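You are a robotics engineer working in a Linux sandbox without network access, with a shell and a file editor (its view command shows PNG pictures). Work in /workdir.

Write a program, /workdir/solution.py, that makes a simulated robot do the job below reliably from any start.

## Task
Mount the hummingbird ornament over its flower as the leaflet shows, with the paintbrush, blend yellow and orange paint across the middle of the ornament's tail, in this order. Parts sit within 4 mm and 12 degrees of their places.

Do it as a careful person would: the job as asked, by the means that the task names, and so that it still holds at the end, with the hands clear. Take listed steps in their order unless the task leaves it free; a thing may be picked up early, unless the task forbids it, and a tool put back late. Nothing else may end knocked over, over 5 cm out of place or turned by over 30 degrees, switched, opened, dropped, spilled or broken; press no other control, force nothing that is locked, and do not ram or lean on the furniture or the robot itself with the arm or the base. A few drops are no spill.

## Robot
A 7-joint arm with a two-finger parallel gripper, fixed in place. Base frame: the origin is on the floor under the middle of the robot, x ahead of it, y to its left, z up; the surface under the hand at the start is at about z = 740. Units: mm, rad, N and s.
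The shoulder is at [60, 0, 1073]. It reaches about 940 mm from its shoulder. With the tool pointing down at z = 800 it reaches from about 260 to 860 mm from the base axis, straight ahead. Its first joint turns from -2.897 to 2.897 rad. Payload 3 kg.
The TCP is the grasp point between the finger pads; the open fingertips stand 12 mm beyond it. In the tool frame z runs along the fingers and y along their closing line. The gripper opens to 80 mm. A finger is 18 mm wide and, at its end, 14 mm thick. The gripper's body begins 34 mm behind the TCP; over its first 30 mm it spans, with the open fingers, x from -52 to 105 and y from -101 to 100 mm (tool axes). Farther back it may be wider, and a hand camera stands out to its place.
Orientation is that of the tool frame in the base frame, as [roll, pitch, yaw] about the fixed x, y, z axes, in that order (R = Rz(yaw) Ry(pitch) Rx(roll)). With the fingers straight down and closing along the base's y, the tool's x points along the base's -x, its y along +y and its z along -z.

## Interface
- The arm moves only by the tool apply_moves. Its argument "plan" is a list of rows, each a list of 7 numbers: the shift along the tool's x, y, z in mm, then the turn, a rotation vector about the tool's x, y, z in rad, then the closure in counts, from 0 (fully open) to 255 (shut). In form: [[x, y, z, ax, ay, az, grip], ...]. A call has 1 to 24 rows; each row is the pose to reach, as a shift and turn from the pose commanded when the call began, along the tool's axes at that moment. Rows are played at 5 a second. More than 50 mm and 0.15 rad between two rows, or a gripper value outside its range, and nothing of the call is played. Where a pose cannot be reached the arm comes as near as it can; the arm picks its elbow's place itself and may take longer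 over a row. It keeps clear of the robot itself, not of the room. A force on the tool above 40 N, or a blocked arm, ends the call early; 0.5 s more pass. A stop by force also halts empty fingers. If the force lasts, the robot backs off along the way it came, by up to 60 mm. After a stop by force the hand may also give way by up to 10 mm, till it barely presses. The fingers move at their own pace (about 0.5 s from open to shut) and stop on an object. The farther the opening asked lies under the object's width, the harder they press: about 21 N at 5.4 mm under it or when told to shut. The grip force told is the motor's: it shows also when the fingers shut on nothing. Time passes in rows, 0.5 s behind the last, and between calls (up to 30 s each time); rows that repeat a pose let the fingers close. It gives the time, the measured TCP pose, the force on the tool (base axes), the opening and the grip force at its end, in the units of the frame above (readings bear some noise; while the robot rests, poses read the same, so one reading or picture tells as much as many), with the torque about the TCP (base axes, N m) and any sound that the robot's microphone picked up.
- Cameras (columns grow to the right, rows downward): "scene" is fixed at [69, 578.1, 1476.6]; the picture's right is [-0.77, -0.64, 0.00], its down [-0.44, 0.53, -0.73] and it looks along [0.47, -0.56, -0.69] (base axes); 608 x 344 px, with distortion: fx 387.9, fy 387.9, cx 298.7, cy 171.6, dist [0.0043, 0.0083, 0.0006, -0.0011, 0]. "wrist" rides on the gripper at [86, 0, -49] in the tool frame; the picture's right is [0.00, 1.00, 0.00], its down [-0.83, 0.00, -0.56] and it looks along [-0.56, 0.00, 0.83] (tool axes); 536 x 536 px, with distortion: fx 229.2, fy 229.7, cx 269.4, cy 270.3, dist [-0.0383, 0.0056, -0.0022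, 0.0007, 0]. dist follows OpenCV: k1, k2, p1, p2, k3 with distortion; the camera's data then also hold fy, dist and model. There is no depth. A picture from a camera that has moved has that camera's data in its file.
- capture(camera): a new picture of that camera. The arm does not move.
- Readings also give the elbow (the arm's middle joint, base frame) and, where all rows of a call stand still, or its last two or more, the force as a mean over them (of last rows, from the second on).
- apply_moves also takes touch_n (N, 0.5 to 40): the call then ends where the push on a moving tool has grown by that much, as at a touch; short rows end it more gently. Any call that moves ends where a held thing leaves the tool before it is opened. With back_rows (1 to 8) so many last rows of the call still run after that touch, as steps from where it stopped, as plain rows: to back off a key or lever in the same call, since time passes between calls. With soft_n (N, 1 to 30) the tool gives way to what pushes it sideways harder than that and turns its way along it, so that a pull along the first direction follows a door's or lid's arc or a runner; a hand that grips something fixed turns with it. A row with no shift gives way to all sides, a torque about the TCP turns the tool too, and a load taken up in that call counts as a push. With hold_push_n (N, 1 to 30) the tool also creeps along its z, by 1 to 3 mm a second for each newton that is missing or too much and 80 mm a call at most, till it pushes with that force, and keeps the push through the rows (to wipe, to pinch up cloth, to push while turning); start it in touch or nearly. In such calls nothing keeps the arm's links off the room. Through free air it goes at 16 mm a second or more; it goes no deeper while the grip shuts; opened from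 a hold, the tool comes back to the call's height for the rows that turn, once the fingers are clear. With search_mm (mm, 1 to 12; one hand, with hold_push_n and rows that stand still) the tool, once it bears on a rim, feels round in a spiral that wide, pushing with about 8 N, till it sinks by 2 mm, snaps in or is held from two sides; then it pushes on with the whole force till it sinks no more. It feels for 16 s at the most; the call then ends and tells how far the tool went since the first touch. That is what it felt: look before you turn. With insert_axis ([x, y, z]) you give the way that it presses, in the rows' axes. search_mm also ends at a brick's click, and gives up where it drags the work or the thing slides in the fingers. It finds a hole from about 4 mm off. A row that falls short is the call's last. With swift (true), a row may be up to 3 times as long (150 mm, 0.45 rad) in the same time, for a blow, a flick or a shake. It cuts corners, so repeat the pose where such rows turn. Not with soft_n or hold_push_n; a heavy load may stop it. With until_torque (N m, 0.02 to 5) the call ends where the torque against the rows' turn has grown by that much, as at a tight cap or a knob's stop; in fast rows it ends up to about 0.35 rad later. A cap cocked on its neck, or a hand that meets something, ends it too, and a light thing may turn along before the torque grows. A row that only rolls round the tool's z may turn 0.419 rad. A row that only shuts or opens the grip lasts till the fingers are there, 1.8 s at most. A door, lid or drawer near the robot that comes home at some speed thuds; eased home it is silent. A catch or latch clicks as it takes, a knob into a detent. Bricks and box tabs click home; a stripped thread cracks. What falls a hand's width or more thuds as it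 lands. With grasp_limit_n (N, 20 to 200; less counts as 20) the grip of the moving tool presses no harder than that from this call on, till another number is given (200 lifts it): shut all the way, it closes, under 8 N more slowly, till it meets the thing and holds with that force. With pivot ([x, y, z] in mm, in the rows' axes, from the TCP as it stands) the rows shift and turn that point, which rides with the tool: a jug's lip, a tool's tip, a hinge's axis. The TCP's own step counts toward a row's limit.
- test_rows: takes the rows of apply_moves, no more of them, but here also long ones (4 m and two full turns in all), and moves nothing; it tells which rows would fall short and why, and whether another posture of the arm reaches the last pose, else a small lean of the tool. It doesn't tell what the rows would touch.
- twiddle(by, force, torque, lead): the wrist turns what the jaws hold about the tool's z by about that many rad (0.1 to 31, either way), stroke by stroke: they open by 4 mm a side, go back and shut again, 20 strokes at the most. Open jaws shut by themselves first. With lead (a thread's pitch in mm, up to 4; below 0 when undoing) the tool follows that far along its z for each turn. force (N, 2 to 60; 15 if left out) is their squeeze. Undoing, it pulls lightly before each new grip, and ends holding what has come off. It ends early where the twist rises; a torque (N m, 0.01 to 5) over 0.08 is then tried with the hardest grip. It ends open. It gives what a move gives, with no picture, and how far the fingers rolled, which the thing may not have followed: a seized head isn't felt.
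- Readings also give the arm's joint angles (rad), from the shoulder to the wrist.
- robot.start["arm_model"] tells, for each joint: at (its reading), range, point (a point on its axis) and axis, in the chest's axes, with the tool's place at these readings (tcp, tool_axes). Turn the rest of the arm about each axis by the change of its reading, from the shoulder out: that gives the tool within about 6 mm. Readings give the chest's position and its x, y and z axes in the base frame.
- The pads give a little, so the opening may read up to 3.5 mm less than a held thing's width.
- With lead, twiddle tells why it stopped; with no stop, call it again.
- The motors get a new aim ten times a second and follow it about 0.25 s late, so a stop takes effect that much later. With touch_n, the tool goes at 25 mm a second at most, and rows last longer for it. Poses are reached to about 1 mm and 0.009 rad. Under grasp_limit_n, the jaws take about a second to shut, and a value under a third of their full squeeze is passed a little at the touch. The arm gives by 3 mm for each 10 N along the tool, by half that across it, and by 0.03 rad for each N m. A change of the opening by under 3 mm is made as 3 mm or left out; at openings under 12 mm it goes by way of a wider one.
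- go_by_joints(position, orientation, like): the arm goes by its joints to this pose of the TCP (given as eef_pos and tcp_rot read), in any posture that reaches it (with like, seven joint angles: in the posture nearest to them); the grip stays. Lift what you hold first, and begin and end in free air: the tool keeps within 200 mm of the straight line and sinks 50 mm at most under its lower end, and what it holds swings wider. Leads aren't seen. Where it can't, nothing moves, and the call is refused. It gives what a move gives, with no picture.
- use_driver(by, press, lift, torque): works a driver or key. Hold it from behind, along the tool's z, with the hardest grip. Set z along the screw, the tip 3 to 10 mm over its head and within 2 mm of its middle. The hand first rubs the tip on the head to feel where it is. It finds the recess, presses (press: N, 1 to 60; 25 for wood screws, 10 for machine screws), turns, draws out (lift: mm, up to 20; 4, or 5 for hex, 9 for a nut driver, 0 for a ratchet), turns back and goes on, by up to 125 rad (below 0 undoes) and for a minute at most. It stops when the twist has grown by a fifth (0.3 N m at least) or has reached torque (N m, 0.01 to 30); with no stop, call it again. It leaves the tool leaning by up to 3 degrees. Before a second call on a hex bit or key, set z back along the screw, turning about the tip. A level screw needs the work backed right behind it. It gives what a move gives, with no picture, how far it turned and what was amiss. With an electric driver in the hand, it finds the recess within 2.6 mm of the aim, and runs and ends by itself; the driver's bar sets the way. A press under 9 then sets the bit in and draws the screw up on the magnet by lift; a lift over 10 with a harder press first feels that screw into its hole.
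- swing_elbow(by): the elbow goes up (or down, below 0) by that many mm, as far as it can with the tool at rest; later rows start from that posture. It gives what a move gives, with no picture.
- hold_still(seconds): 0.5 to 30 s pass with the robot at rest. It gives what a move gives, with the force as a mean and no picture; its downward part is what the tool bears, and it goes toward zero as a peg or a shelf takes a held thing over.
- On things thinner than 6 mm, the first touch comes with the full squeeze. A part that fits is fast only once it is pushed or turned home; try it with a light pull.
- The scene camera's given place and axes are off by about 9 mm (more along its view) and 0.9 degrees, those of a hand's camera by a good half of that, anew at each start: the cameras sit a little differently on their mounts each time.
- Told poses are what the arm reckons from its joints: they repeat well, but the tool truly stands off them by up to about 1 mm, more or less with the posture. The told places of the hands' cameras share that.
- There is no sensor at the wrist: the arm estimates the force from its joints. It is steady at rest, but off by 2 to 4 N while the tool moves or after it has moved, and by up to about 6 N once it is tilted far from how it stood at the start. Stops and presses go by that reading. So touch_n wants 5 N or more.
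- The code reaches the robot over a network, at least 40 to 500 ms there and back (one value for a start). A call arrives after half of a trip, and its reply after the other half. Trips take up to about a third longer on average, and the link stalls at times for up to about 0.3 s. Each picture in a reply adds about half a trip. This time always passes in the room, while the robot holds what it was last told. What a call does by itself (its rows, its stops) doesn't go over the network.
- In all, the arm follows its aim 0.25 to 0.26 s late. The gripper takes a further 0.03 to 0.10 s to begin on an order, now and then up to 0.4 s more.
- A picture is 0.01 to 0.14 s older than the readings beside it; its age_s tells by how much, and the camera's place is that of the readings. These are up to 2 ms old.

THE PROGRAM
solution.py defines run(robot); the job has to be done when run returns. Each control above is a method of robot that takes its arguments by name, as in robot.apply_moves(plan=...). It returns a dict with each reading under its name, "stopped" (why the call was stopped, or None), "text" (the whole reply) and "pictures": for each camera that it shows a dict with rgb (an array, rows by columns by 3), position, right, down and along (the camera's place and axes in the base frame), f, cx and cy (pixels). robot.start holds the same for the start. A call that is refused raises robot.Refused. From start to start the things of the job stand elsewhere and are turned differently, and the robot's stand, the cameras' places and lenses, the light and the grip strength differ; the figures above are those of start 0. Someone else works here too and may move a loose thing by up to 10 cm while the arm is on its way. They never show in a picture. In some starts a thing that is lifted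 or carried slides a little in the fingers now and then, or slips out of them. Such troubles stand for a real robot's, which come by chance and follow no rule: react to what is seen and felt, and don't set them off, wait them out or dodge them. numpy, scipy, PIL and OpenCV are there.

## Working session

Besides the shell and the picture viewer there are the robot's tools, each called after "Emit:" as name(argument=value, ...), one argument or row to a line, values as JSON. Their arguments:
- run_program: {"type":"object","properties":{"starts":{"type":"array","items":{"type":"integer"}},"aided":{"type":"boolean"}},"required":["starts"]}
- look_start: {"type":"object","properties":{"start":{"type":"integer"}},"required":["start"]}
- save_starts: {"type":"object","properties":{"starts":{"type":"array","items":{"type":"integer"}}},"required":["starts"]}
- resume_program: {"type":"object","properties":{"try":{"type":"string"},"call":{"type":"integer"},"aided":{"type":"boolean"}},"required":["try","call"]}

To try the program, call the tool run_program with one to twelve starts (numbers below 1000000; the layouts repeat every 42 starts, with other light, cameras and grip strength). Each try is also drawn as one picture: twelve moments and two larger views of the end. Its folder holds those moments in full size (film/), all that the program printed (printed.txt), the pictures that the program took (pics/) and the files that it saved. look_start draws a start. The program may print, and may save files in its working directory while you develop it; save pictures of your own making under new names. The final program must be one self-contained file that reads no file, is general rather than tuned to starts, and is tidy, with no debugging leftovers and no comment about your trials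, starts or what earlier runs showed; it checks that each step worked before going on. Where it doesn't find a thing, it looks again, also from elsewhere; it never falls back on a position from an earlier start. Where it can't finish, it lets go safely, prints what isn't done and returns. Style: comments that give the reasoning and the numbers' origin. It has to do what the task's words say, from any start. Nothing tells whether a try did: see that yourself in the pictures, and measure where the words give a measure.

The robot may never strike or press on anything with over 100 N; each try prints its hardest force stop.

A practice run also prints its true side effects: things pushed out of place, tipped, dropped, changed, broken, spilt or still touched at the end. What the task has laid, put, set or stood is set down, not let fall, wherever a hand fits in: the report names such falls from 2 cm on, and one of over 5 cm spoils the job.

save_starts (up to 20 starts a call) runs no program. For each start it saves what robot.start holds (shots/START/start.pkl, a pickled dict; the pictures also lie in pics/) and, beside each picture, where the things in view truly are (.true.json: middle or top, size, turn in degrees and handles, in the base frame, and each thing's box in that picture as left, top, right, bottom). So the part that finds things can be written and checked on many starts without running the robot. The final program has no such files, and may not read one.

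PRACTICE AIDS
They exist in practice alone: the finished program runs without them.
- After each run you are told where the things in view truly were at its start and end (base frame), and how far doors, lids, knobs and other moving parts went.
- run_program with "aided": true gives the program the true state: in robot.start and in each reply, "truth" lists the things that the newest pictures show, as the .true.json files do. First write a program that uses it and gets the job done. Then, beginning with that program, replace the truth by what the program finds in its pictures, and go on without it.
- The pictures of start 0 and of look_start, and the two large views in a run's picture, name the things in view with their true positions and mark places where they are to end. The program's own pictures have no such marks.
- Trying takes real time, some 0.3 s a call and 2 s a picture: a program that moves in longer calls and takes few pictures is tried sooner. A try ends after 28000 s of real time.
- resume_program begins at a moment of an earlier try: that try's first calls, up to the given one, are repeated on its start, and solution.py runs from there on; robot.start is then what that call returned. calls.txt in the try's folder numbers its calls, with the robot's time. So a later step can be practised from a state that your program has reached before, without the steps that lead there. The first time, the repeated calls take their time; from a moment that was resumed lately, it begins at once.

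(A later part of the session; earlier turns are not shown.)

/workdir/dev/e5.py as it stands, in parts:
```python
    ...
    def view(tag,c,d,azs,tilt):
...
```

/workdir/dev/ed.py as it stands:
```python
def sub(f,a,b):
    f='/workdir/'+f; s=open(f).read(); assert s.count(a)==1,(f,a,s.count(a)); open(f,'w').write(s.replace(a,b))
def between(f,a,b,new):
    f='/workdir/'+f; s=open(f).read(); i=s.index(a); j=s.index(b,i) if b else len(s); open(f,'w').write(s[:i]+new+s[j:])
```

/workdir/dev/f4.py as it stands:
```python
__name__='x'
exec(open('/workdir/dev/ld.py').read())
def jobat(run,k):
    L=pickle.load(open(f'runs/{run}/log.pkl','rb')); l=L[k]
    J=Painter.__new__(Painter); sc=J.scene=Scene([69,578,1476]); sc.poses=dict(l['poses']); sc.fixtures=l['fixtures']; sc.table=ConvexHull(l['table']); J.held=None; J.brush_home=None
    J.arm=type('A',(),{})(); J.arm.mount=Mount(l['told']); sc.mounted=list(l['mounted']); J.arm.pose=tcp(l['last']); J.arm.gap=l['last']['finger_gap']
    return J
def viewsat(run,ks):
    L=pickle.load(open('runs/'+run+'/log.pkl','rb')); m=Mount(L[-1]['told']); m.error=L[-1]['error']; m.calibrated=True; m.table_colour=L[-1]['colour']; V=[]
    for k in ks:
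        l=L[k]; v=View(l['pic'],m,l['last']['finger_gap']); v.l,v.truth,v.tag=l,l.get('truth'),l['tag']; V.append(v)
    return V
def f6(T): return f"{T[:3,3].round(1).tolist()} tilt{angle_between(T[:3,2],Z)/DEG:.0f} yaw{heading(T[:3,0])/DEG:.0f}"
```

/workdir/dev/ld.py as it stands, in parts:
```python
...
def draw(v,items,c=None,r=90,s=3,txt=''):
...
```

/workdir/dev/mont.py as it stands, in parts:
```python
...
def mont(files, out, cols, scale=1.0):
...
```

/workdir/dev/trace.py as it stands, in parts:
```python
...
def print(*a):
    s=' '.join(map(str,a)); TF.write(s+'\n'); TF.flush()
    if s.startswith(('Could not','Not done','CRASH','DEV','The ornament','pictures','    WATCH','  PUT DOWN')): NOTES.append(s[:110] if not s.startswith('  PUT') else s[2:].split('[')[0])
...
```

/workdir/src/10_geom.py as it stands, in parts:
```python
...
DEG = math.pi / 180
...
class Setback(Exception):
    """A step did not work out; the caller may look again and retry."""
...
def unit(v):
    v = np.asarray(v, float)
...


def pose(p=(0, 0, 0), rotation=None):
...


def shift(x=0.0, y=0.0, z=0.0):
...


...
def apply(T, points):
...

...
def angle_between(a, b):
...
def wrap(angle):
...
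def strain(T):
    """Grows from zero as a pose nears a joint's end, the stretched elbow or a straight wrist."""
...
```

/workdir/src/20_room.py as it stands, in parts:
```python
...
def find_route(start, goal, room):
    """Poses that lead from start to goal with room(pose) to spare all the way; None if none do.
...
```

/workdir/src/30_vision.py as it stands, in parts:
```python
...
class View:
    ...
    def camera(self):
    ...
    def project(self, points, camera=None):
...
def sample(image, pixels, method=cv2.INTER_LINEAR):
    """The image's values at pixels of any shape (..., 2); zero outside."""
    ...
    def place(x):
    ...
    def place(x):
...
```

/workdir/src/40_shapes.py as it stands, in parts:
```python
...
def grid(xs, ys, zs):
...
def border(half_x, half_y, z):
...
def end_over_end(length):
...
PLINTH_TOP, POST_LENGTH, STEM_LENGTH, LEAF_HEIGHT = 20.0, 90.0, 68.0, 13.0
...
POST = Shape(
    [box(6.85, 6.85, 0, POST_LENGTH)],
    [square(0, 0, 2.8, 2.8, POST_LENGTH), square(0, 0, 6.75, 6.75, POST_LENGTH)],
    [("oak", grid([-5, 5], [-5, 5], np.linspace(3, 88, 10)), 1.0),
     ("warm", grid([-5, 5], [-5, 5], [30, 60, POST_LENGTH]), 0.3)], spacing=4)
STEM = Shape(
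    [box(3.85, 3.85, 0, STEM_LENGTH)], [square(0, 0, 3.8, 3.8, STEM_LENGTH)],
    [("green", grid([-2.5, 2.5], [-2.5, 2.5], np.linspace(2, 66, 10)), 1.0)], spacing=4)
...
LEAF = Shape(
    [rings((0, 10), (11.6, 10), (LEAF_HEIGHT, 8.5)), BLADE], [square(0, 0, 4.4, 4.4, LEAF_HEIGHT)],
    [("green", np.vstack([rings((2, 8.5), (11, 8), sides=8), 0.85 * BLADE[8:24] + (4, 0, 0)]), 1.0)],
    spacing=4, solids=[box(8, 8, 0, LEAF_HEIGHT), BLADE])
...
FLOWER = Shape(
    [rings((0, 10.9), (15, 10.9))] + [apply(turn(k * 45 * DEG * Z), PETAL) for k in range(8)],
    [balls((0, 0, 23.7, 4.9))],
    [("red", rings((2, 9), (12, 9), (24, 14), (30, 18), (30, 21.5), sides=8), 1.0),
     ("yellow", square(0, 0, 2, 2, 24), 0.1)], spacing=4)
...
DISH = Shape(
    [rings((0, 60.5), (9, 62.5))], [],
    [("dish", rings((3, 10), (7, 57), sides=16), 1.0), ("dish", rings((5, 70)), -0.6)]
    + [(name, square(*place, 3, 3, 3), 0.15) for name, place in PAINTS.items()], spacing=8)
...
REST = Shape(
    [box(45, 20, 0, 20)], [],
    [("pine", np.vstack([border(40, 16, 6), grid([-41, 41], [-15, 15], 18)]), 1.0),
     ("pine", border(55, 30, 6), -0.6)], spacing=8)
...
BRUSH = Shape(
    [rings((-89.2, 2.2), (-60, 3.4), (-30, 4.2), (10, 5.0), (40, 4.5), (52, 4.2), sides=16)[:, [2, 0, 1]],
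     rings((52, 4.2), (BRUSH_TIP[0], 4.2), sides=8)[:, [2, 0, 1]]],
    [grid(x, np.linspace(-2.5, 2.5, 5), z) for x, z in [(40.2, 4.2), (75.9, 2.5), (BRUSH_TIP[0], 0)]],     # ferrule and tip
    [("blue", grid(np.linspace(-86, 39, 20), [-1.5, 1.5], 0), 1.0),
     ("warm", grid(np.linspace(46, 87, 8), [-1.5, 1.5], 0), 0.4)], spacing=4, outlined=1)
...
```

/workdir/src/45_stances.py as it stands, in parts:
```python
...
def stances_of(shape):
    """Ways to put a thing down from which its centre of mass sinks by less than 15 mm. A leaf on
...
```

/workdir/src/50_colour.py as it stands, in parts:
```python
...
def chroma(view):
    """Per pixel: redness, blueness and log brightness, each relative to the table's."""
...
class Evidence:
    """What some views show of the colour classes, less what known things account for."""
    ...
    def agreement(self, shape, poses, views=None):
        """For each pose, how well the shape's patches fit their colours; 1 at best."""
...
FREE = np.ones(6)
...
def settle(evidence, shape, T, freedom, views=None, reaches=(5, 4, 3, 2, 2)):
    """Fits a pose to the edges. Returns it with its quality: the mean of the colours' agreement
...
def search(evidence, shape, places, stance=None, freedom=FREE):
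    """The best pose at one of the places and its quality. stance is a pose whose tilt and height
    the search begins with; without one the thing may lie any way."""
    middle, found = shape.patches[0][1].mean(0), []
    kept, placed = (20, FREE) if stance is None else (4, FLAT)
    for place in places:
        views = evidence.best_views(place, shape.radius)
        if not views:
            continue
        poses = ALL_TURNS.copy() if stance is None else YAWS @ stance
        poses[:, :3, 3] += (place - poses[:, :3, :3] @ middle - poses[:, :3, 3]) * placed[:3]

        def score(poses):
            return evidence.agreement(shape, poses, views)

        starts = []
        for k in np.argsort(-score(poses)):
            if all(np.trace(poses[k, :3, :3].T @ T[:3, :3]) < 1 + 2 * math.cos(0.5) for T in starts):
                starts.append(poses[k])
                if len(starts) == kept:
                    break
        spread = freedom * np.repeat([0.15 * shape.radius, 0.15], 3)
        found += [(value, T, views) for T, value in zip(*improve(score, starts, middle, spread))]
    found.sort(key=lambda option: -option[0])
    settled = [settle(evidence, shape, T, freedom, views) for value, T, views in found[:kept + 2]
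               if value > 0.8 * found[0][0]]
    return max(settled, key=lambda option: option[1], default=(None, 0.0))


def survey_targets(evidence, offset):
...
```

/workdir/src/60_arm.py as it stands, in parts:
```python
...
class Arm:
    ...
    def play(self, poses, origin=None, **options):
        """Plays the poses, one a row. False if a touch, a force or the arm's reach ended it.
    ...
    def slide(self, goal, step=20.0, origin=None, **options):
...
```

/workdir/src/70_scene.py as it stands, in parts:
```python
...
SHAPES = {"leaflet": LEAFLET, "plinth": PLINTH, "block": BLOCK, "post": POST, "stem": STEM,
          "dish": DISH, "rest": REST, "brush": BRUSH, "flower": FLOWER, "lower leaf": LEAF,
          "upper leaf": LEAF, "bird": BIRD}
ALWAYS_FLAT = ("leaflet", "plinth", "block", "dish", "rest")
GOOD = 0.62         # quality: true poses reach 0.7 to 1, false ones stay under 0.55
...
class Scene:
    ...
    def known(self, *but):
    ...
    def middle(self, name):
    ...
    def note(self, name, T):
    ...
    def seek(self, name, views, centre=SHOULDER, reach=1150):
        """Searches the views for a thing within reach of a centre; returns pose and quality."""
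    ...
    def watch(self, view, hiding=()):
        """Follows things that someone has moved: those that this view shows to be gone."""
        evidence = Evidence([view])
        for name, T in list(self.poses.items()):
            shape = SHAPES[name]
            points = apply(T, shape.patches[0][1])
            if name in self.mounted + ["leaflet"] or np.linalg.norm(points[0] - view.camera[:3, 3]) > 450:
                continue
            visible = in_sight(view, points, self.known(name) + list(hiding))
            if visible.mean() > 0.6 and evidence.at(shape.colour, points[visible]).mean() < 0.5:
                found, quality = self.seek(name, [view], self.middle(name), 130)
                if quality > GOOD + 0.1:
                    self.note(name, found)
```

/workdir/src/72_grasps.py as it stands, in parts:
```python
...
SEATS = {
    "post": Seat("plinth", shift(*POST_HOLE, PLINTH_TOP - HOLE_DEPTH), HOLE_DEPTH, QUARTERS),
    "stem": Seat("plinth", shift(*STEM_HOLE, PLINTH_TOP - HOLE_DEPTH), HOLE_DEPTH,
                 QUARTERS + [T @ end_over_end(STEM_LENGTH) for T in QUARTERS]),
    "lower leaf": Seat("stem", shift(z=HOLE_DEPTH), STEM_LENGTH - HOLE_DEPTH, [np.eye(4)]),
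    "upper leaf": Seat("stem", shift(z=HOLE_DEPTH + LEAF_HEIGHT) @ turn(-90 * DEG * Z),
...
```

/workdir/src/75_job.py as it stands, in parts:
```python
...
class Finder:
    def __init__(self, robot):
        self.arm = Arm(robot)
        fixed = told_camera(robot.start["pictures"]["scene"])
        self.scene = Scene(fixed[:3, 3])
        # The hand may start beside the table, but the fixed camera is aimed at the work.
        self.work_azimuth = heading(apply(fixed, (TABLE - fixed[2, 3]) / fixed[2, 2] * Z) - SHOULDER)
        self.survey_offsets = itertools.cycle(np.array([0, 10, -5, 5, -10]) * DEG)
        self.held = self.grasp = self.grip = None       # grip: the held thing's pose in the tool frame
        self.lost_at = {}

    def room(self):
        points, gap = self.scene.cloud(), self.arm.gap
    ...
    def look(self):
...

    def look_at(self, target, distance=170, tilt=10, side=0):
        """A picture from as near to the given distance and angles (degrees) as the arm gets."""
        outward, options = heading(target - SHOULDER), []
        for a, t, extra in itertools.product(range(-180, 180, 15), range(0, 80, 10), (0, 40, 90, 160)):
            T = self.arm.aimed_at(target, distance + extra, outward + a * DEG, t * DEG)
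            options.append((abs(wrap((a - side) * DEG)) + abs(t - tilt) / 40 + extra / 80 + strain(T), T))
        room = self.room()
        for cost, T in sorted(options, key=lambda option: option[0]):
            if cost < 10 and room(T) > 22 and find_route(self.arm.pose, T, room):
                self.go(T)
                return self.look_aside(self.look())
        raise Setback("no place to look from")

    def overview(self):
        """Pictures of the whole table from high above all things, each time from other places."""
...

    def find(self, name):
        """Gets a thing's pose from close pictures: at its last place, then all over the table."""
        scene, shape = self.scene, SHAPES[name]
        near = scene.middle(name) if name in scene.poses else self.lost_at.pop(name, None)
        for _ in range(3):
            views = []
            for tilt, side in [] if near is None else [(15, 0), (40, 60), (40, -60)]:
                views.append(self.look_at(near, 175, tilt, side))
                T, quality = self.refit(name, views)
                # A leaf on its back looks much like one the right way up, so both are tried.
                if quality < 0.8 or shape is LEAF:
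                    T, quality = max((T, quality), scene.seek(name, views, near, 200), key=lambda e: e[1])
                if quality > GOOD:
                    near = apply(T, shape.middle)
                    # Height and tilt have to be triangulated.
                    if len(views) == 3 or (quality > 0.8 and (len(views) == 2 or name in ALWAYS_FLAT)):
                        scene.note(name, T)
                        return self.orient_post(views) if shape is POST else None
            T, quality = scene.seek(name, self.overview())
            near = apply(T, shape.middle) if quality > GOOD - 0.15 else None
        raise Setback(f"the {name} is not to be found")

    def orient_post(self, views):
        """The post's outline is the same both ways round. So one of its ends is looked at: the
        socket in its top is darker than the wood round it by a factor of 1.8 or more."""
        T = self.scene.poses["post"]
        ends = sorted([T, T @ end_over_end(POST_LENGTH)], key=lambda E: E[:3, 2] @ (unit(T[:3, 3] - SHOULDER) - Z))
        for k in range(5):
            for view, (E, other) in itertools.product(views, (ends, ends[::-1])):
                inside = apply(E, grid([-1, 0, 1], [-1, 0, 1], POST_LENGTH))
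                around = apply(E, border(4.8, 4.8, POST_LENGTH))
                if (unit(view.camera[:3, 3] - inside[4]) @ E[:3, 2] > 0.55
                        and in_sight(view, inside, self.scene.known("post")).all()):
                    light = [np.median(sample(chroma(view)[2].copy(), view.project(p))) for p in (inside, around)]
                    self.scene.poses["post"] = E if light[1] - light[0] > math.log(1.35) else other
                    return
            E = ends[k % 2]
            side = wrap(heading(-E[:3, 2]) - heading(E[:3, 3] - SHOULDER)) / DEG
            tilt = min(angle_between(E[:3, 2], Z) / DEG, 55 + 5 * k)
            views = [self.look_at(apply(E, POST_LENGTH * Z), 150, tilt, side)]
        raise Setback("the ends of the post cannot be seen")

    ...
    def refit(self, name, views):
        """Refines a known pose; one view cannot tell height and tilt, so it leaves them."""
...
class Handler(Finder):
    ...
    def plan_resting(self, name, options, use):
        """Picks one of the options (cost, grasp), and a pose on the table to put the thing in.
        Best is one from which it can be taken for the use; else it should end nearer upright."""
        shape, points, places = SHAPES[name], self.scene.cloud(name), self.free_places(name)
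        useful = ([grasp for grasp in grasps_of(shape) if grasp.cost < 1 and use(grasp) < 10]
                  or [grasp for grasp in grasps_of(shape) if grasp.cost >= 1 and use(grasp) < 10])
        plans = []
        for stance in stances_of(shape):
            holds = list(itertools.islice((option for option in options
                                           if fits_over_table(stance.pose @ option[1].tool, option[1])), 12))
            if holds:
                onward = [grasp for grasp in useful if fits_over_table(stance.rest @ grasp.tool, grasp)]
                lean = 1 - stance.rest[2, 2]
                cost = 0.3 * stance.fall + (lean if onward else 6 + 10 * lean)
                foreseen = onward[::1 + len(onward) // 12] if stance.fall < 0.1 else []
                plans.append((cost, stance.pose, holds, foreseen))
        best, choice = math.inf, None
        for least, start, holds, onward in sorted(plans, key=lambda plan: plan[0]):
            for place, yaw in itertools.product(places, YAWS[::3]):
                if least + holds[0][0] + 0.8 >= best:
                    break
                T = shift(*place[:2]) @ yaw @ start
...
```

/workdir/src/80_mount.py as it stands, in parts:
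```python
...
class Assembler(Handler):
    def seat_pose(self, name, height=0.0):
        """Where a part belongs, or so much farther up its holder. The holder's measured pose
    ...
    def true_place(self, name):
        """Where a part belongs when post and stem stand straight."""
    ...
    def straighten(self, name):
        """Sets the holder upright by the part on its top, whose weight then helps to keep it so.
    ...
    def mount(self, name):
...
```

View /workdir/dev/a.png

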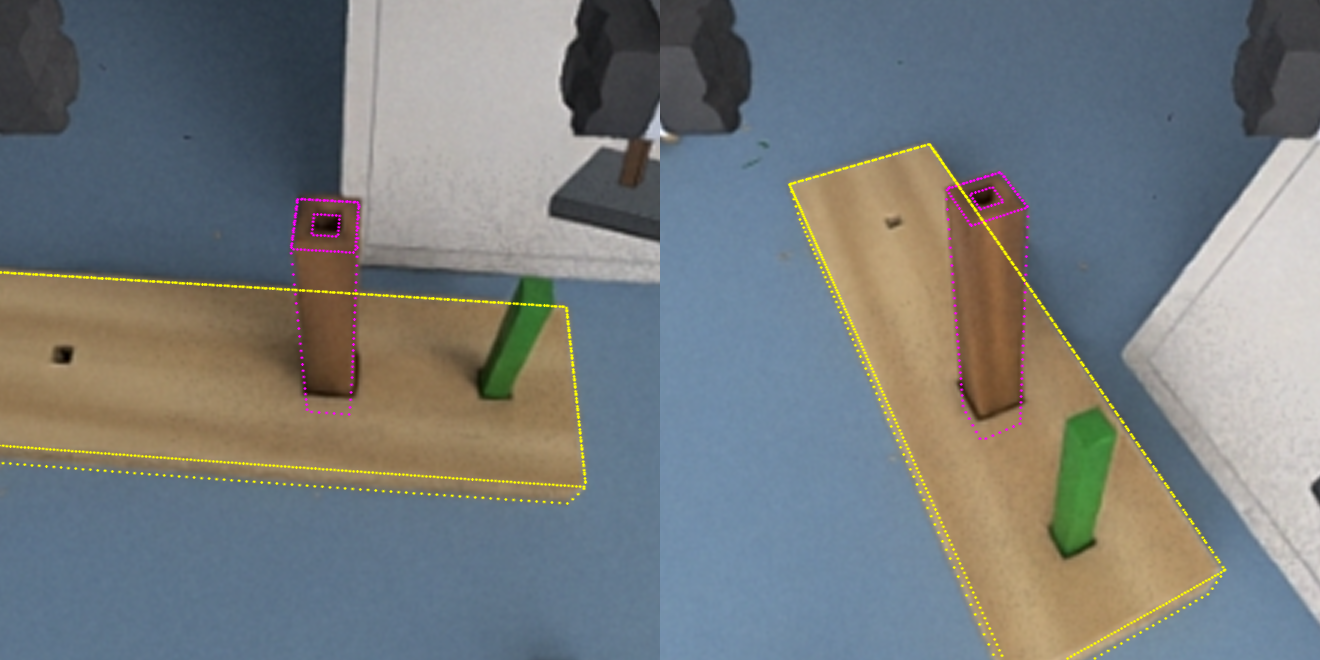

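```bash
cd /workdir && cat > dev/f5.py <<'E'
exec(open('/workdir/dev/f4.py').read())
for run,ks,name in [('028_start127',[11,12],'post'),('028_start95',[70,71,72],'brush')]:
    J=jobat(run,ks[0]); V=viewsat(run,ks); sc=J.scene
    t=[t for t in V[-1].truth if name in t['name'] and 'rest' not in t['name']][0]; print(t, f6(sc.poses[name]))
    for v in V: d=v.camera[:3,3]-t['centre']; print(v.tag,unit(d),np.linalg.norm(d))
V=V[1:]
for vs in (V[:1],V):
    T,q=J.refit('brush',vs); print('refit',f6(T),q)
    T,q=sc.seek('brush',vs,sc.middle('brush'),200); print('seek',f6(T),q)
ev=Evidence(V,sc.known('brush'))
print(f6(sc.poses['dish']),f6(sc.poses['rest']))
T=jobat(run,12).scene.poses['brush']; print('chart',f6(T)); T2,q=settle(ev,BRUSH,T,FREE,V); print(f6(T2),q,ev.agreement(BRUSH,T2,V))
ims=[draw(v,[(BRUSH,T2),(DISH,sc.poses['dish']),(REST,sc.poses['rest'])],r=200,s=1.7) for v in V]; mont(ims,'dev/a.png',2,1)
E
python3 dev/f5.py
```

```text
{'name': 'oak post', 'centre': [537.0, 600.0, 789.0], 'size': [14.0, 14.0, 90.0], 'yaw': -42.0, 'tilt': 0, 'foot_top_z': [744.0, 834.0]} [538.4, 600.0, 744.0] tilt0 yaw-42
find post [-0.28 -0.39  0.88] 186.43723265358676
find post [ 0.26 -0.58  0.78] 186.10134867625044
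{'name': 'paintbrush', 'centre': [547.0, 618.0, 753.0], 'size': [179.0, 10.0, 10.0], 'yaw': -2.0, 'tilt': 3, 'foot_top_z': [746.0, 759.0]} [560.8, 619.9, 749.0] tilt0 yaw-1
find dish [-0.67  0.2   0.72] 214.96999806534532
find brush [-0.36 -0.5   0.79] 162.7409628400474
find brush [ 0.26 -0.6   0.76] 167.56578544846022
refit [562.7, 622.2, 749.0] tilt0 yaw-1 0.7896557488612013
seek [552.3, 622.5, 749.0] tilt0 yaw-1 0.9075318078984648
refit [561.0, 622.8, 748.2] tilt4 yaw-3 0.7676925779050786
seek [547.1, 624.2, 746.5] tilt3 yaw-0 0.8843820200200287
[536.5, 640.5, 740.0] tilt0 yaw101 [727.5, 621.0, 740.0] tilt0 yaw-90
chart [545.4, 619.6, 753.8] tilt0 yaw-1
[547.6, 621.9, 749.3] tilt4 yaw-3 0.9092821901495745 0.8989502323891809
```

View /workdir/dev/a.png

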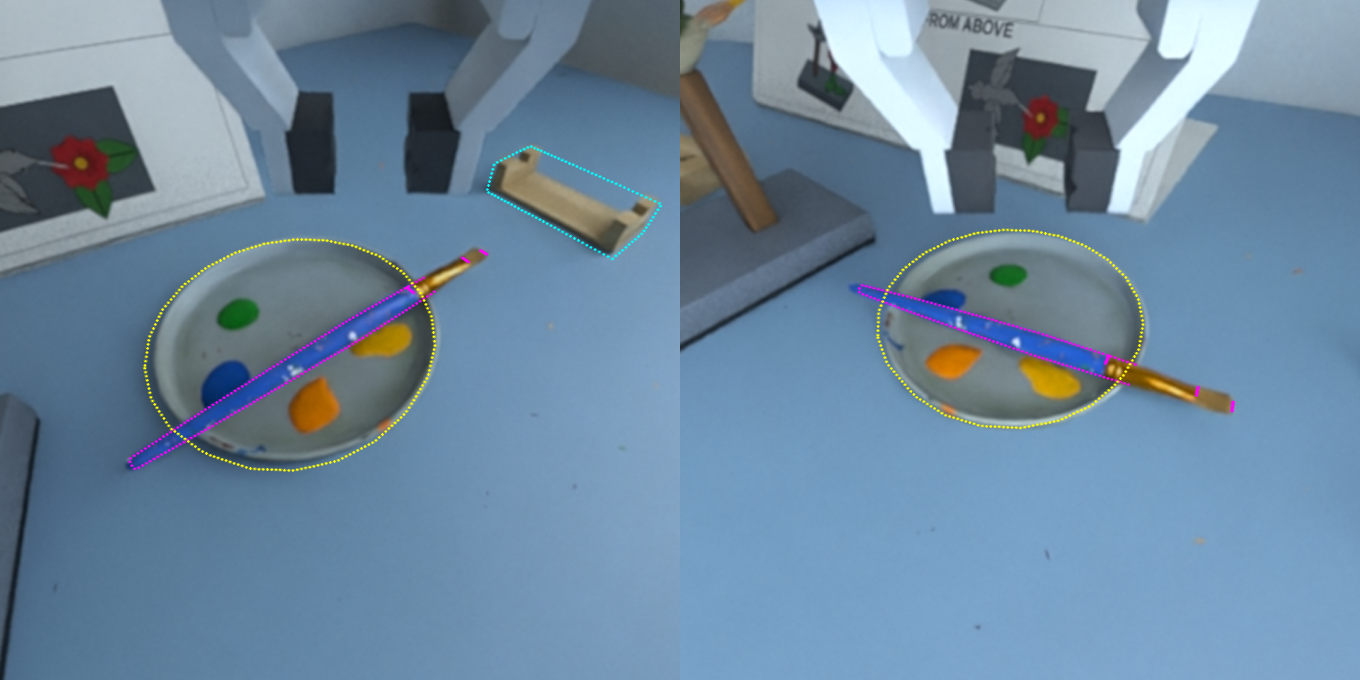

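```bash
cd /workdir && cp -r src src_bak28 && cat > /tmp/e.py <<'E'
exec(open('/workdir/dev/ed.py').read())
f='src/75_job.py'
sub(f,'''        self.lost_at = {}
''','''        self.lost_at = {}
        self.searches, self.moves = collections.Counter(), collections.Counter()
''')
sub(f,'''    def look_at(self, target, distance=170, tilt=10, side=0):
        """A picture from as near to the given distance and angles (degrees) as the arm gets."""
''','''    def look_at(self, target, distance=170, tilt=10, side=0, drawback=lambda eye: 0.0):
        """A picture from as near to the given distance and angles (degrees) as the arm gets.
        drawback gives a further cost for the camera's place."""
''')
sub(f,'''            options.append((abs(wrap((a - side) * DEG)) + abs(t - tilt) / 40 + extra / 80 + strain(T), T))
        room = self.room()
        for cost, T in sorted(options, key=lambda option: option[0]):
            if cost < 10 and room(T) > 22 and find_route(self.arm.pose, T, room):
''','''            options.append((abs(wrap((a - side) * DEG)) + abs(t - tilt) / 40 + extra / 80 + strain(T)
                            + drawback((T @ self.arm.mount.told)[:3, 3]), T))
        room = self.room()
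        for _, T in sorted(options, key=lambda option: option[0]):
            if strain(T) < 10 and room(T) > 22 and find_route(self.arm.pose, T, room):
''')
between(f,'    def find(self, name):','    def orient_post','''    def find(self, name):
        """Gets a thing's pose from close pictures: at its last place, then all over the table."""
        near = self.scene.middle(name) if name in self.scene.poses else self.lost_at.pop(name, None)
        for _ in range(3):
            if near is not None and self.find_near(name, near):
                return
            T, quality = self.scene.seek(name, self.overview())
            near = apply(T, SHAPES[name].middle) if quality > GOOD - 0.15 else None
        raise Setback(f"the {name} is not to be found")

    def find_near(self, name, near):
        """Height and tilt have to be triangulated, so up to three pictures are taken from well
        apart. A repeated search looks from other sides."""
        scene, shape, views, length = self.scene, SHAPES[name], [], np.zeros(3)
        offset = (0, 25, -25, 50, -50)[self.searches[name] % 5]
        self.searches[name] += 1

        def too_close(eye):
            """From 1 where the eye adds nothing, to 0 where it adds 35 degrees of parallax."""
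            sights = np.array([view.camera[:3, 3] for view in views] + [eye]) - near
            sights -= np.outer(sights @ length, length)
            return max(0.0, 1 - max(angle_between(sights[-1], sight) for sight in sights) / (35 * DEG))

        for tilt, side in [(15, 0), (40, 60), (40, -60)]:
            views.append(self.look_at(near, 175, tilt, side + offset, lambda eye: 5 * too_close(eye)))
            T, quality = self.refit(name, views)
            # A leaf on its back looks much like one the right way up, so both are tried.
            if quality < 0.8 or shape is LEAF:
                T, quality = max((T, quality), scene.seek(name, views, near, 200), key=lambda option: option[1])
            if quality > GOOD:
                near = apply(T, shape.middle)
                length = T[:3, 0] * (shape is BRUSH)    # a step along the brush shows nothing new
                measured = name in ALWAYS_FLAT or too_close(views[-1].camera[:3, 3]) < 0.3
                if len(views) == 3 or (quality > 0.8 and measured):
                    scene.note(name, T)
                    if shape is POST:
                        self.orient_post(views)
                    return True
        return False

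''')
sub(f,'''                inside = apply(E, grid([-1, 0, 1], [-1, 0, 1], POST_LENGTH))
                around = apply(E, border(4.8, 4.8, POST_LENGTH))
''','''                inside = apply(E, border(1.5, 1.5, POST_LENGTH))
                around = apply(E, border(4.8, 4.8, POST_LENGTH))
''')
sub(f,'''                    light = [np.median(sample(chroma(view)[2].copy(), view.project(p))) for p in (inside, around)]
                    self.scene.poses["post"] = E if light[1] - light[0] > math.log(1.35) else other
''','''                    hole, wood = (sample(chroma(view)[2].copy(), view.project(p)) for p in (inside, around))
                    has_socket = np.median(wood) - np.percentile(hole, 20) > math.log(1.4)
                    self.scene.poses["post"] = E if has_socket else other
''')
sub(f,"(unit(view.camera[:3, 3] - inside[4]) @ E[:3, 2] > 0.55","(unit(view.camera[:3, 3] - inside[0]) @ E[:3, 2] > 0.55")
sub(f,'''        plans = []
        for stance in stances_of(shape):''','''        # Only upright does a thing surely stay as it is put; the flower may rest on any petal.
        plans, insistence = [], 1 + 5 * (self.moves[name] + (shape is FLOWER))
        self.moves[name] += 1
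        for stance in stances_of(shape):''')
sub(f,"cost = 0.3 * stance.fall + (lean if onward else 6 + 10 * lean)","cost = 0.3 * stance.fall + (min(insistence * lean, 5.5) if onward else 6 + 10 * lean)")
f='src/50_colour.py'
sub(f,'''    found.sort(key=lambda option: -option[0])
    settled = [settle(evidence, shape, T, freedom, views) for value, T, views in found[:kept + 2]
''','''    found.sort(key=lambda option: -option[0])
    # Rods are put top end up, or those upside down would win for having no marks to miss.
    flip = end_over_end(2 * shape.middle[2]) if shape in (POST, STEM) else np.eye(4)
    settled = [settle(evidence, shape, T if T[2, 2] > 0 else T @ flip, freedom, views)
               for value, T, views in found[:kept + 2]
''')
f='src/70_scene.py'
sub(f,'''                if quality > GOOD + 0.1:
                    self.note(name, found)''','''                # One view tells no height, so a small shift is better left to a closer look.
                if quality > GOOD + 0.1 and np.linalg.norm(apply(found, shape.middle) - self.middle(name)) > 18:
                    self.note(name, found)''')
E
python3 /tmp/e.py; grep -n "straightened\|FINAL" runs/028_start{75,164,165,130,133,95}/trace.txt runs/028_start{75,164,165,130,133,95}/printed.txt | cut -c1-60,150-900 | head -30; cat dev/b3.py
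```

```text
runs/028_start75/trace.txt:68:    straightened [-2.9, 2.4, -
runs/028_start75/trace.txt:91:    straightened [-0.6, 0.9, 0
runs/028_start164/trace.txt:68:    straightened [1.3, 3.4, 0
runs/028_start164/trace.txt:83:    straightened [0.0, 0.1, 0
runs/028_start165/trace.txt:125:    straightened [0.2, 1.6, 
runs/028_start165/trace.txt:144:    straightened [0.1, -0.8,
runs/028_start130/trace.txt:65:    straightened [-1.5, 1.6, 
runs/028_start130/trace.txt:91:    straightened [0.6, 0.7, 0
runs/028_start133/trace.txt:75:    straightened [-0.6, 2.4, 
runs/028_start133/trace.txt:92:    straightened [-0.0, 0.9, 
runs/028_start95/trace.txt:70:    straightened [1.2, 2.4, 0.
runs/028_start95/trace.txt:85:    straightened [-0.0, -0.2, 
runs/028_start75/printed.txt:1:PUT DOWN brush #260  | The ortem': 1, 'lower leaf': 1, 'upper leaf': 1, 'flower': 1, 'bird': 3, 'yellow': 1, 'orange': 2} FINAL flow 3.1 t3 orna 0.7 t0 l2 2.9 t8
runs/028_start164/printed.txt:1:PUT DOWN brush #275  | Could2  | The ornament is mounted and its tail painted. | pictures 103 real 935 robot 702.1 {'post': 1, 'stem': 1, 'lower leaf': 1, 'upper leaf': 1, 'flower': 1, 'bird': 1, 'yellow': 1, 'orange': 3} FINAL flow 3.6 t3 orna 0.0 t0 l2 2.5 t7
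runs/028_start165/printed.txt:1:PUT DOWN post #95  | Could n is mounted and its tail painted. | pictures 126 real 1021 robot 718.3 {'post': 17, 'stem': 1, 'lower leaf': 1, 'upper leaf': 1, 'flower': 3, 'bird': 2, 'yellow': 1, 'orange': 1} FINAL flow 2.5 t3 orna 0.8 t0 l2 2.8 t8
runs/028_start130/printed.txt:1:PUT DOWN bird #156  | PUT DObot 672.0 {'post': 1, 'stem': 1, 'lower leaf': 1, 'upper leaf': 1, 'flower': 1, 'bird': 2, 'yellow': 1, 'orange': 2} FINAL flow 0.5 t0 orna 0.5 t0 l2 2.0 t5
runs/028_start133/printed.txt:1:    WATCH moved post 19 | PUt be put back as it is held. | PUT DOWN brush #318  | The ornament is mounted and its tail painted. | pictures 125 real 942 robot 736.0 {'post': 1, 'stem': 1, 'lower leaf': 1, 'upper leaf': 1, 'flower': 2, 'bird': 1, 'yellow': 1, 'orange': 1} FINAL flow 3.2 t3 orna 1.3 t0 l2 2.6 t8
runs/028_start95/printed.txt:1:    WATCH moved brush 16 | Coil yellow: the hand cannot get at the brush. | Could not paint the tail yellow: the hand cannot get at the brush. | Could not paint the tail yellow: the brush is not where it was. | Could not paint the tail yellow: the hand cannot get at the brush. | Could not paint the tail yellow: the hand cannot get at the brush. | Could not paint the tail yellow: the brush is not where it was. | Could not paint the tail yellow: the hand cannot get at the brush. | Could not paint the tail yellow: the brush is not where it was. | Could not paint the tail yellow: the hand cannot get at the brush. | Not done: paint the tail yellow; paint the tail orange; check the ornament | pictures 175 real 967 robot 744.4 {'post': 1, 'stem': 1, 'lower leaf': 1, 'upper lea
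import sys,pickle,numpy as np,math
np.set_printoptions(precision=1,suppress=True,linewidth=200)
for run in sys.argv[1:]:
    L=pickle.load(open(f'/workdir/runs/{run}/log.pkl','rb')); t={}; last=None; s=run[4:]
    for k,l in enumerate(L):
        leaves=[x for x in l['truth'] or [] if x['name']=='clay leaf']
        now={x['name']:x for x in l['truth'] or []}; t.update(now)
        if 'stem' not in l['mounted'] or 'flower stem' not in now: continue
        P=t['slate plinth']; a=math.radians(P['yaw']); R=np.array([[math.cos(a),math.sin(a),0],[-math.sin(a),math.cos(a),0],[0,0,1]])
        d=R@(np.array(t['flower stem']['centre'])-P['centre'])-(31,-8,28); tilt=t['flower stem']['tilt']; tilt=min(tilt,180-tilt)
        if tilt!=last: s+=f" | {k} {l['tag'].replace('insert','ins').replace('confirm','conf').replace(' leaf','')} t{tilt}"
        last=tilt
    print(s); del L
print([x for x in t.values() if x['name']=='clay flower'])
```

```bash
cd /workdir && python3 dev/b3.py 028_start75 028_start164 028_start165 028_start130 028_start133 028_start95; grep -h -A3 "straightened" runs/028_start{75,164,165,133}/trace.txt | grep -v "^--" | cut -c1-170 | grep -B1 "sight flower"
```

```text
start75 | 29 find lower t0 | 44 conf upper t4 | 53 conf flower t2 | 80 paint yellow t3
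start164 | 28 find lower t0 | 35 conf lower t1 | 43 conf upper t3 | 52 conf flower t2 | 76 paint yellow t3
start165 | 58 find lower t0 | 73 conf upper t2 | 84 ins flower t3 | 87 conf flower t2 | 95 ins bird t3
start130 | 30 find lower t0 | 37 conf lower t2 | 53 conf flower t1 | 90 paint orange t0
start133 | 37 find lower t0 | 52 conf upper t1 | 61 ins flower t4 | 64 conf flower t2 | 104 paint yellow t3
start95 | 28 find lower t0 | 44 conf upper t2
[{'name': 'clay flower', 'centre': [347.0, 583.0, 815.0], 'size': [43.0, 43.0, 30.0], 'yaw': 161.0, 'tilt': 2, 'foot_top_z': [799.0, 831.0]}]
    straightened [-2.9, 2.4, -0.1]
    sight flower p53 0.90 [-0.73, 0.23, 0.43] [1.5, 1.3, 0.5] truth d[-0.0, 1.1, 0.5] yaw158.0 tilt2 z[799.0, 831.0]
--
    straightened [1.3, 3.4, 0.1]
    sight flower p52 0.89 [-0.19, -0.33, 0.14] [2.4, 0.6, -0.4] truth d[0.2, 0.4, 0.6] yaw119.0 tilt2 z[799.0, 831.0]
--
    straightened [0.2, 1.6, 0.1]
    sight flower p87 0.89 [-0.63, -0.21, -0.04] [2.5, -0.7, -0.2] truth d[0.2, 0.1, 0.3] yaw-125.0 tilt2 z[799.0, 831.0]
--
    straightened [-0.6, 2.4, 0.2]
    sight flower p64 1.01 [-0.4, -1.34, 0.21] [2.4, -0.1, -0.4] truth d[0.8, 1.5, 0.0] yaw-98.0 tilt2 z[799.0, 831.0]
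```

```bash
cd /workdir && cat > /tmp/e.py <<'E'
exec(open('/workdir/dev/ed.py').read())
between('src/80_mount.py','    def straighten(self, name):','    def misplacement','''    def straighten(self, name):
        """Sets the holder upright by the part on its top. The upper leaf's weight would tip the
        stem again, so that is first leant the other way over all its play. This levers its foot
        to the leaf's side of the hole, where the wall props it."""
        holder, start = SEATS[name].holder, self.arm.pose
        for lean in (3.7, 0) if name == "flower" else (0,):
            step = (self.true_place(name) @ shift(y=lean))[:3, 3] - self.seat_pose(name)[:3, 3]
            self.arm.slide(pose(step * (1, 1, 0)) @ start, 0.8, touch_n=6)
        self.scene.poses[holder] = self.true_place(holder)

''')
E
python3 /tmp/e.py; sed -n 1,60p runs/028_start165/trace.txt | cut -c1-150 | grep -v "grip p" | head -50; grep -n "PAINT\|COAT\|tints\|hover\|Could" runs/028_start164/trace.txt | cut -c1-150
```

```text
  overview p 0
bearings 12 cam [2.76, 3.55, 6.34] [0.1, -0.7, -0.5] missing []
found post p13 [105.0, 724.0, 789.0] tilt 0 truth d[-0.8, 0.4, 0.0] yaw0.0 tilt0 z[744.0, 834.0]
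  take post #29 at [0.0, 0.0, 68.0] z [0.0, 0.0, -1.0] y [0.0, 1.0, 0.0]
    #36 1 {'grasp_limit_n': 25.0} -> z812.2 gap14.0 F[0.0, -1.0, 2.3] 
  insert post #37 [(0.0, 0)]
    try #46 [0.0, 0.0] rim 6.6
    try #53 [0.0, 0.0] rim 6.1
    try #56 [-0.5, -0.6] rim 6.2
    try #59 [0.5, 0.6] rim 6.4
    try #62 [0.6, -0.5] rim 6.2
    try #65 [-0.6, 0.5] rim 6.5
    try #72 [0.2, -1.1] rim 5.6
    try #75 [-1.1, -0.2] rim 5.9
    try #78 [1.1, 0.2] rim 5.3
    try #81 [-0.2, 1.1] rim 4.9
    try #84 [-0.9, -1.3] rim 4.7
    try #87 [0.9, 1.3] rim 0.8
    try #90 [-0.3, -1.8] rim 5.2
    try #93 [-1.6, -0.8] rim 5.7
  PUT DOWN post #95 [-150.0, 425.0, 740.0] [0.0, 0.0, 30.0]
    #99 16 {'touch_n': 5.5} -> z807.3 gap14.0 F[-3.0, 0.7, 1.9] stopped in row 16: the force on the tool changed by as much as was ask
Could not mount the post: the post does not find its seat.
found post p40 [-151.0, 425.0, 785.0] tilt 0 truth d[-0.7, 0.9, 0.0] yaw30.0 tilt0 z[740.0, 830.0]
  take post #108 at [0.0, 0.0, 68.0] z [0.0, -0.17, -0.98] y [1.0, 0.0, 0.0]
    #115 1 {'grasp_limit_n': 25.0} -> z807.9 gap14.0 F[-0.6, 2.1, 0.3] 
  insert post #116 [(0.0, 0)]
    try #125 [0.0, 0.0] rim -5.0
    try #130 [0.0, 0.0] rim -0.7
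    try #132 [-0.5, -0.7] IN
    home at -0.0 F0.8
    sight post p49 0.93 [-0.36, 0.18, -0.56] [1.1, 0.1, 0.1] truth d[0.2, 0.5, -0.6] yaw-35.0 tilt0 z[744.0, 834.0]
86:PAINT yellow # 169
100:  hover #195 brush dir in face [-0.85, -0.02, -0.53] strain 0.0 aside [-10.0, 11.0, 18.0]
103:  hover #202 brush dir in face [-0.74, -0.02, -0.67] strain 0.0 aside [8.0, -13.0, 18.0]
105:    tints p75 [0.0, 0.0, 0.0, 0.0, 0.0, 0.0, 0.0] nan 0
107:    tints p76 [1.3, 1.2, 1.3, -3.8, -4.4, 1.3, 1.1] nan 12
108:  COAT yellow 0 thin 0
109:PAINT orange # 215
110:  hover #217 brush dir in face [0.8, -0.27, -0.53] strain 0.0 aside [-5.0, 14.0, 18.0]
113:  hover #223 brush dir in face [-0.74, -0.02, -0.67] strain 0.0 aside [7.0, -13.0, 18.0]
115:    tints p79 [0.0, 0.0, 0.0, -4.5, 0.0, 0.0, 0.0] nan 8
117:    tints p80 [0.8, 1.0, 0.6, -4.7, -0.2, 0.5, -0.1] nan 10
118:  COAT orange 0 thin 4
119:  hover #237 brush dir in face [0.76, -0.12, -0.64] strain 0.0 aside [14.0, -9.0, 18.0]
122:  hover #243 brush dir in face [-0.74, -0.02, -0.67] strain 0.0 aside [7.0, -13.0, 18.0]
124:    tints p83 [0.9, 0.9, 0.7, -4.7, -0.3, 0.4, -0.1] nan 12
126:    tints p84 [1.4, -9.0, 1.2, -4.4, -1.0, -9.0, -0.2] nan 19
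127:  COAT orange 1 thin 2
128:  hover #256 brush dir in face [0.84, -0.13, -0.53] strain 0.0 aside [14.0, -9.0, 18.0]
131:  hover #262 brush dir in face [-0.74, -0.02, -0.67] strain 0.0 aside [7.0, -13.0, 18.0]
133:    tints p87 [1.5, -9.0, 1.3, -4.4, -1.0, -9.0, -0.1] nan 19
135:    tints p88 [1.6, 1.7, 1.4, -4.0, -0.4, 1.9, -0.2] nan 8
136:  COAT orange 2 thin 2
139:Could not put the brush back: the brush cannot be put back as it is held.
```

```bash
cd /workdir && sed -n 6,16p runs/028_start165/trace.txt | cut -c1-150; python3 dev/v3.py 028_start165 15,16,17,18,19,20 150 1.45 3 370; cp dev/a.png dev/b.png; python3 dev/v3.py 028_start164 75,76r,79r,80r,84r,88r 90 2.4 3 130
```

```text
  insert post #37 [(0.0, 0)]
    grip p16 q0.86 [-2.1, -6.8] 6.0 truth d[-0.3, 0.7, 7.3] yaw-125.0 tilt0 z[804.0, 895.0] 
    grip p17 q0.82 [-0.2, -0.4] 0.3 truth d[0.4, 0.4, 6.8] yaw-124.0 tilt6 z[770.0, 861.0] 
    grip p18 q0.85 [-0.1, 0.2] 0.3 truth d[0.5, 0.6, 7.3] yaw-125.0 tilt7 z[764.0, 855.0] 
    try #46 [0.0, 0.0] rim 6.6
    grip p19 q0.90 [-0.1, -0.2] 0.2 truth d[0.8, 1.0, 7.0] yaw-125.0 tilt7 z[762.0, 854.0] 
    grip p20 q0.87 [-0.3, 0.5] -0.5 truth d[-0.2, 0.6, 6.3] yaw-125.0 tilt7 z[771.0, 862.0] 
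    grip p21 q0.88 [-0.0, -0.2] 0.4 truth d[0.8, 0.4, 7.3] yaw-125.0 tilt7 z[765.0, 856.0] 
    try #53 [0.0, 0.0] rim 6.1
    grip p22 q0.88 [-0.1, -0.1] 0.3 truth d[0.6, 0.2, 7.4] yaw-125.0 tilt7 z[762.0, 853.0] 
    try #56 [-0.5, -0.6] rim 6.2
```

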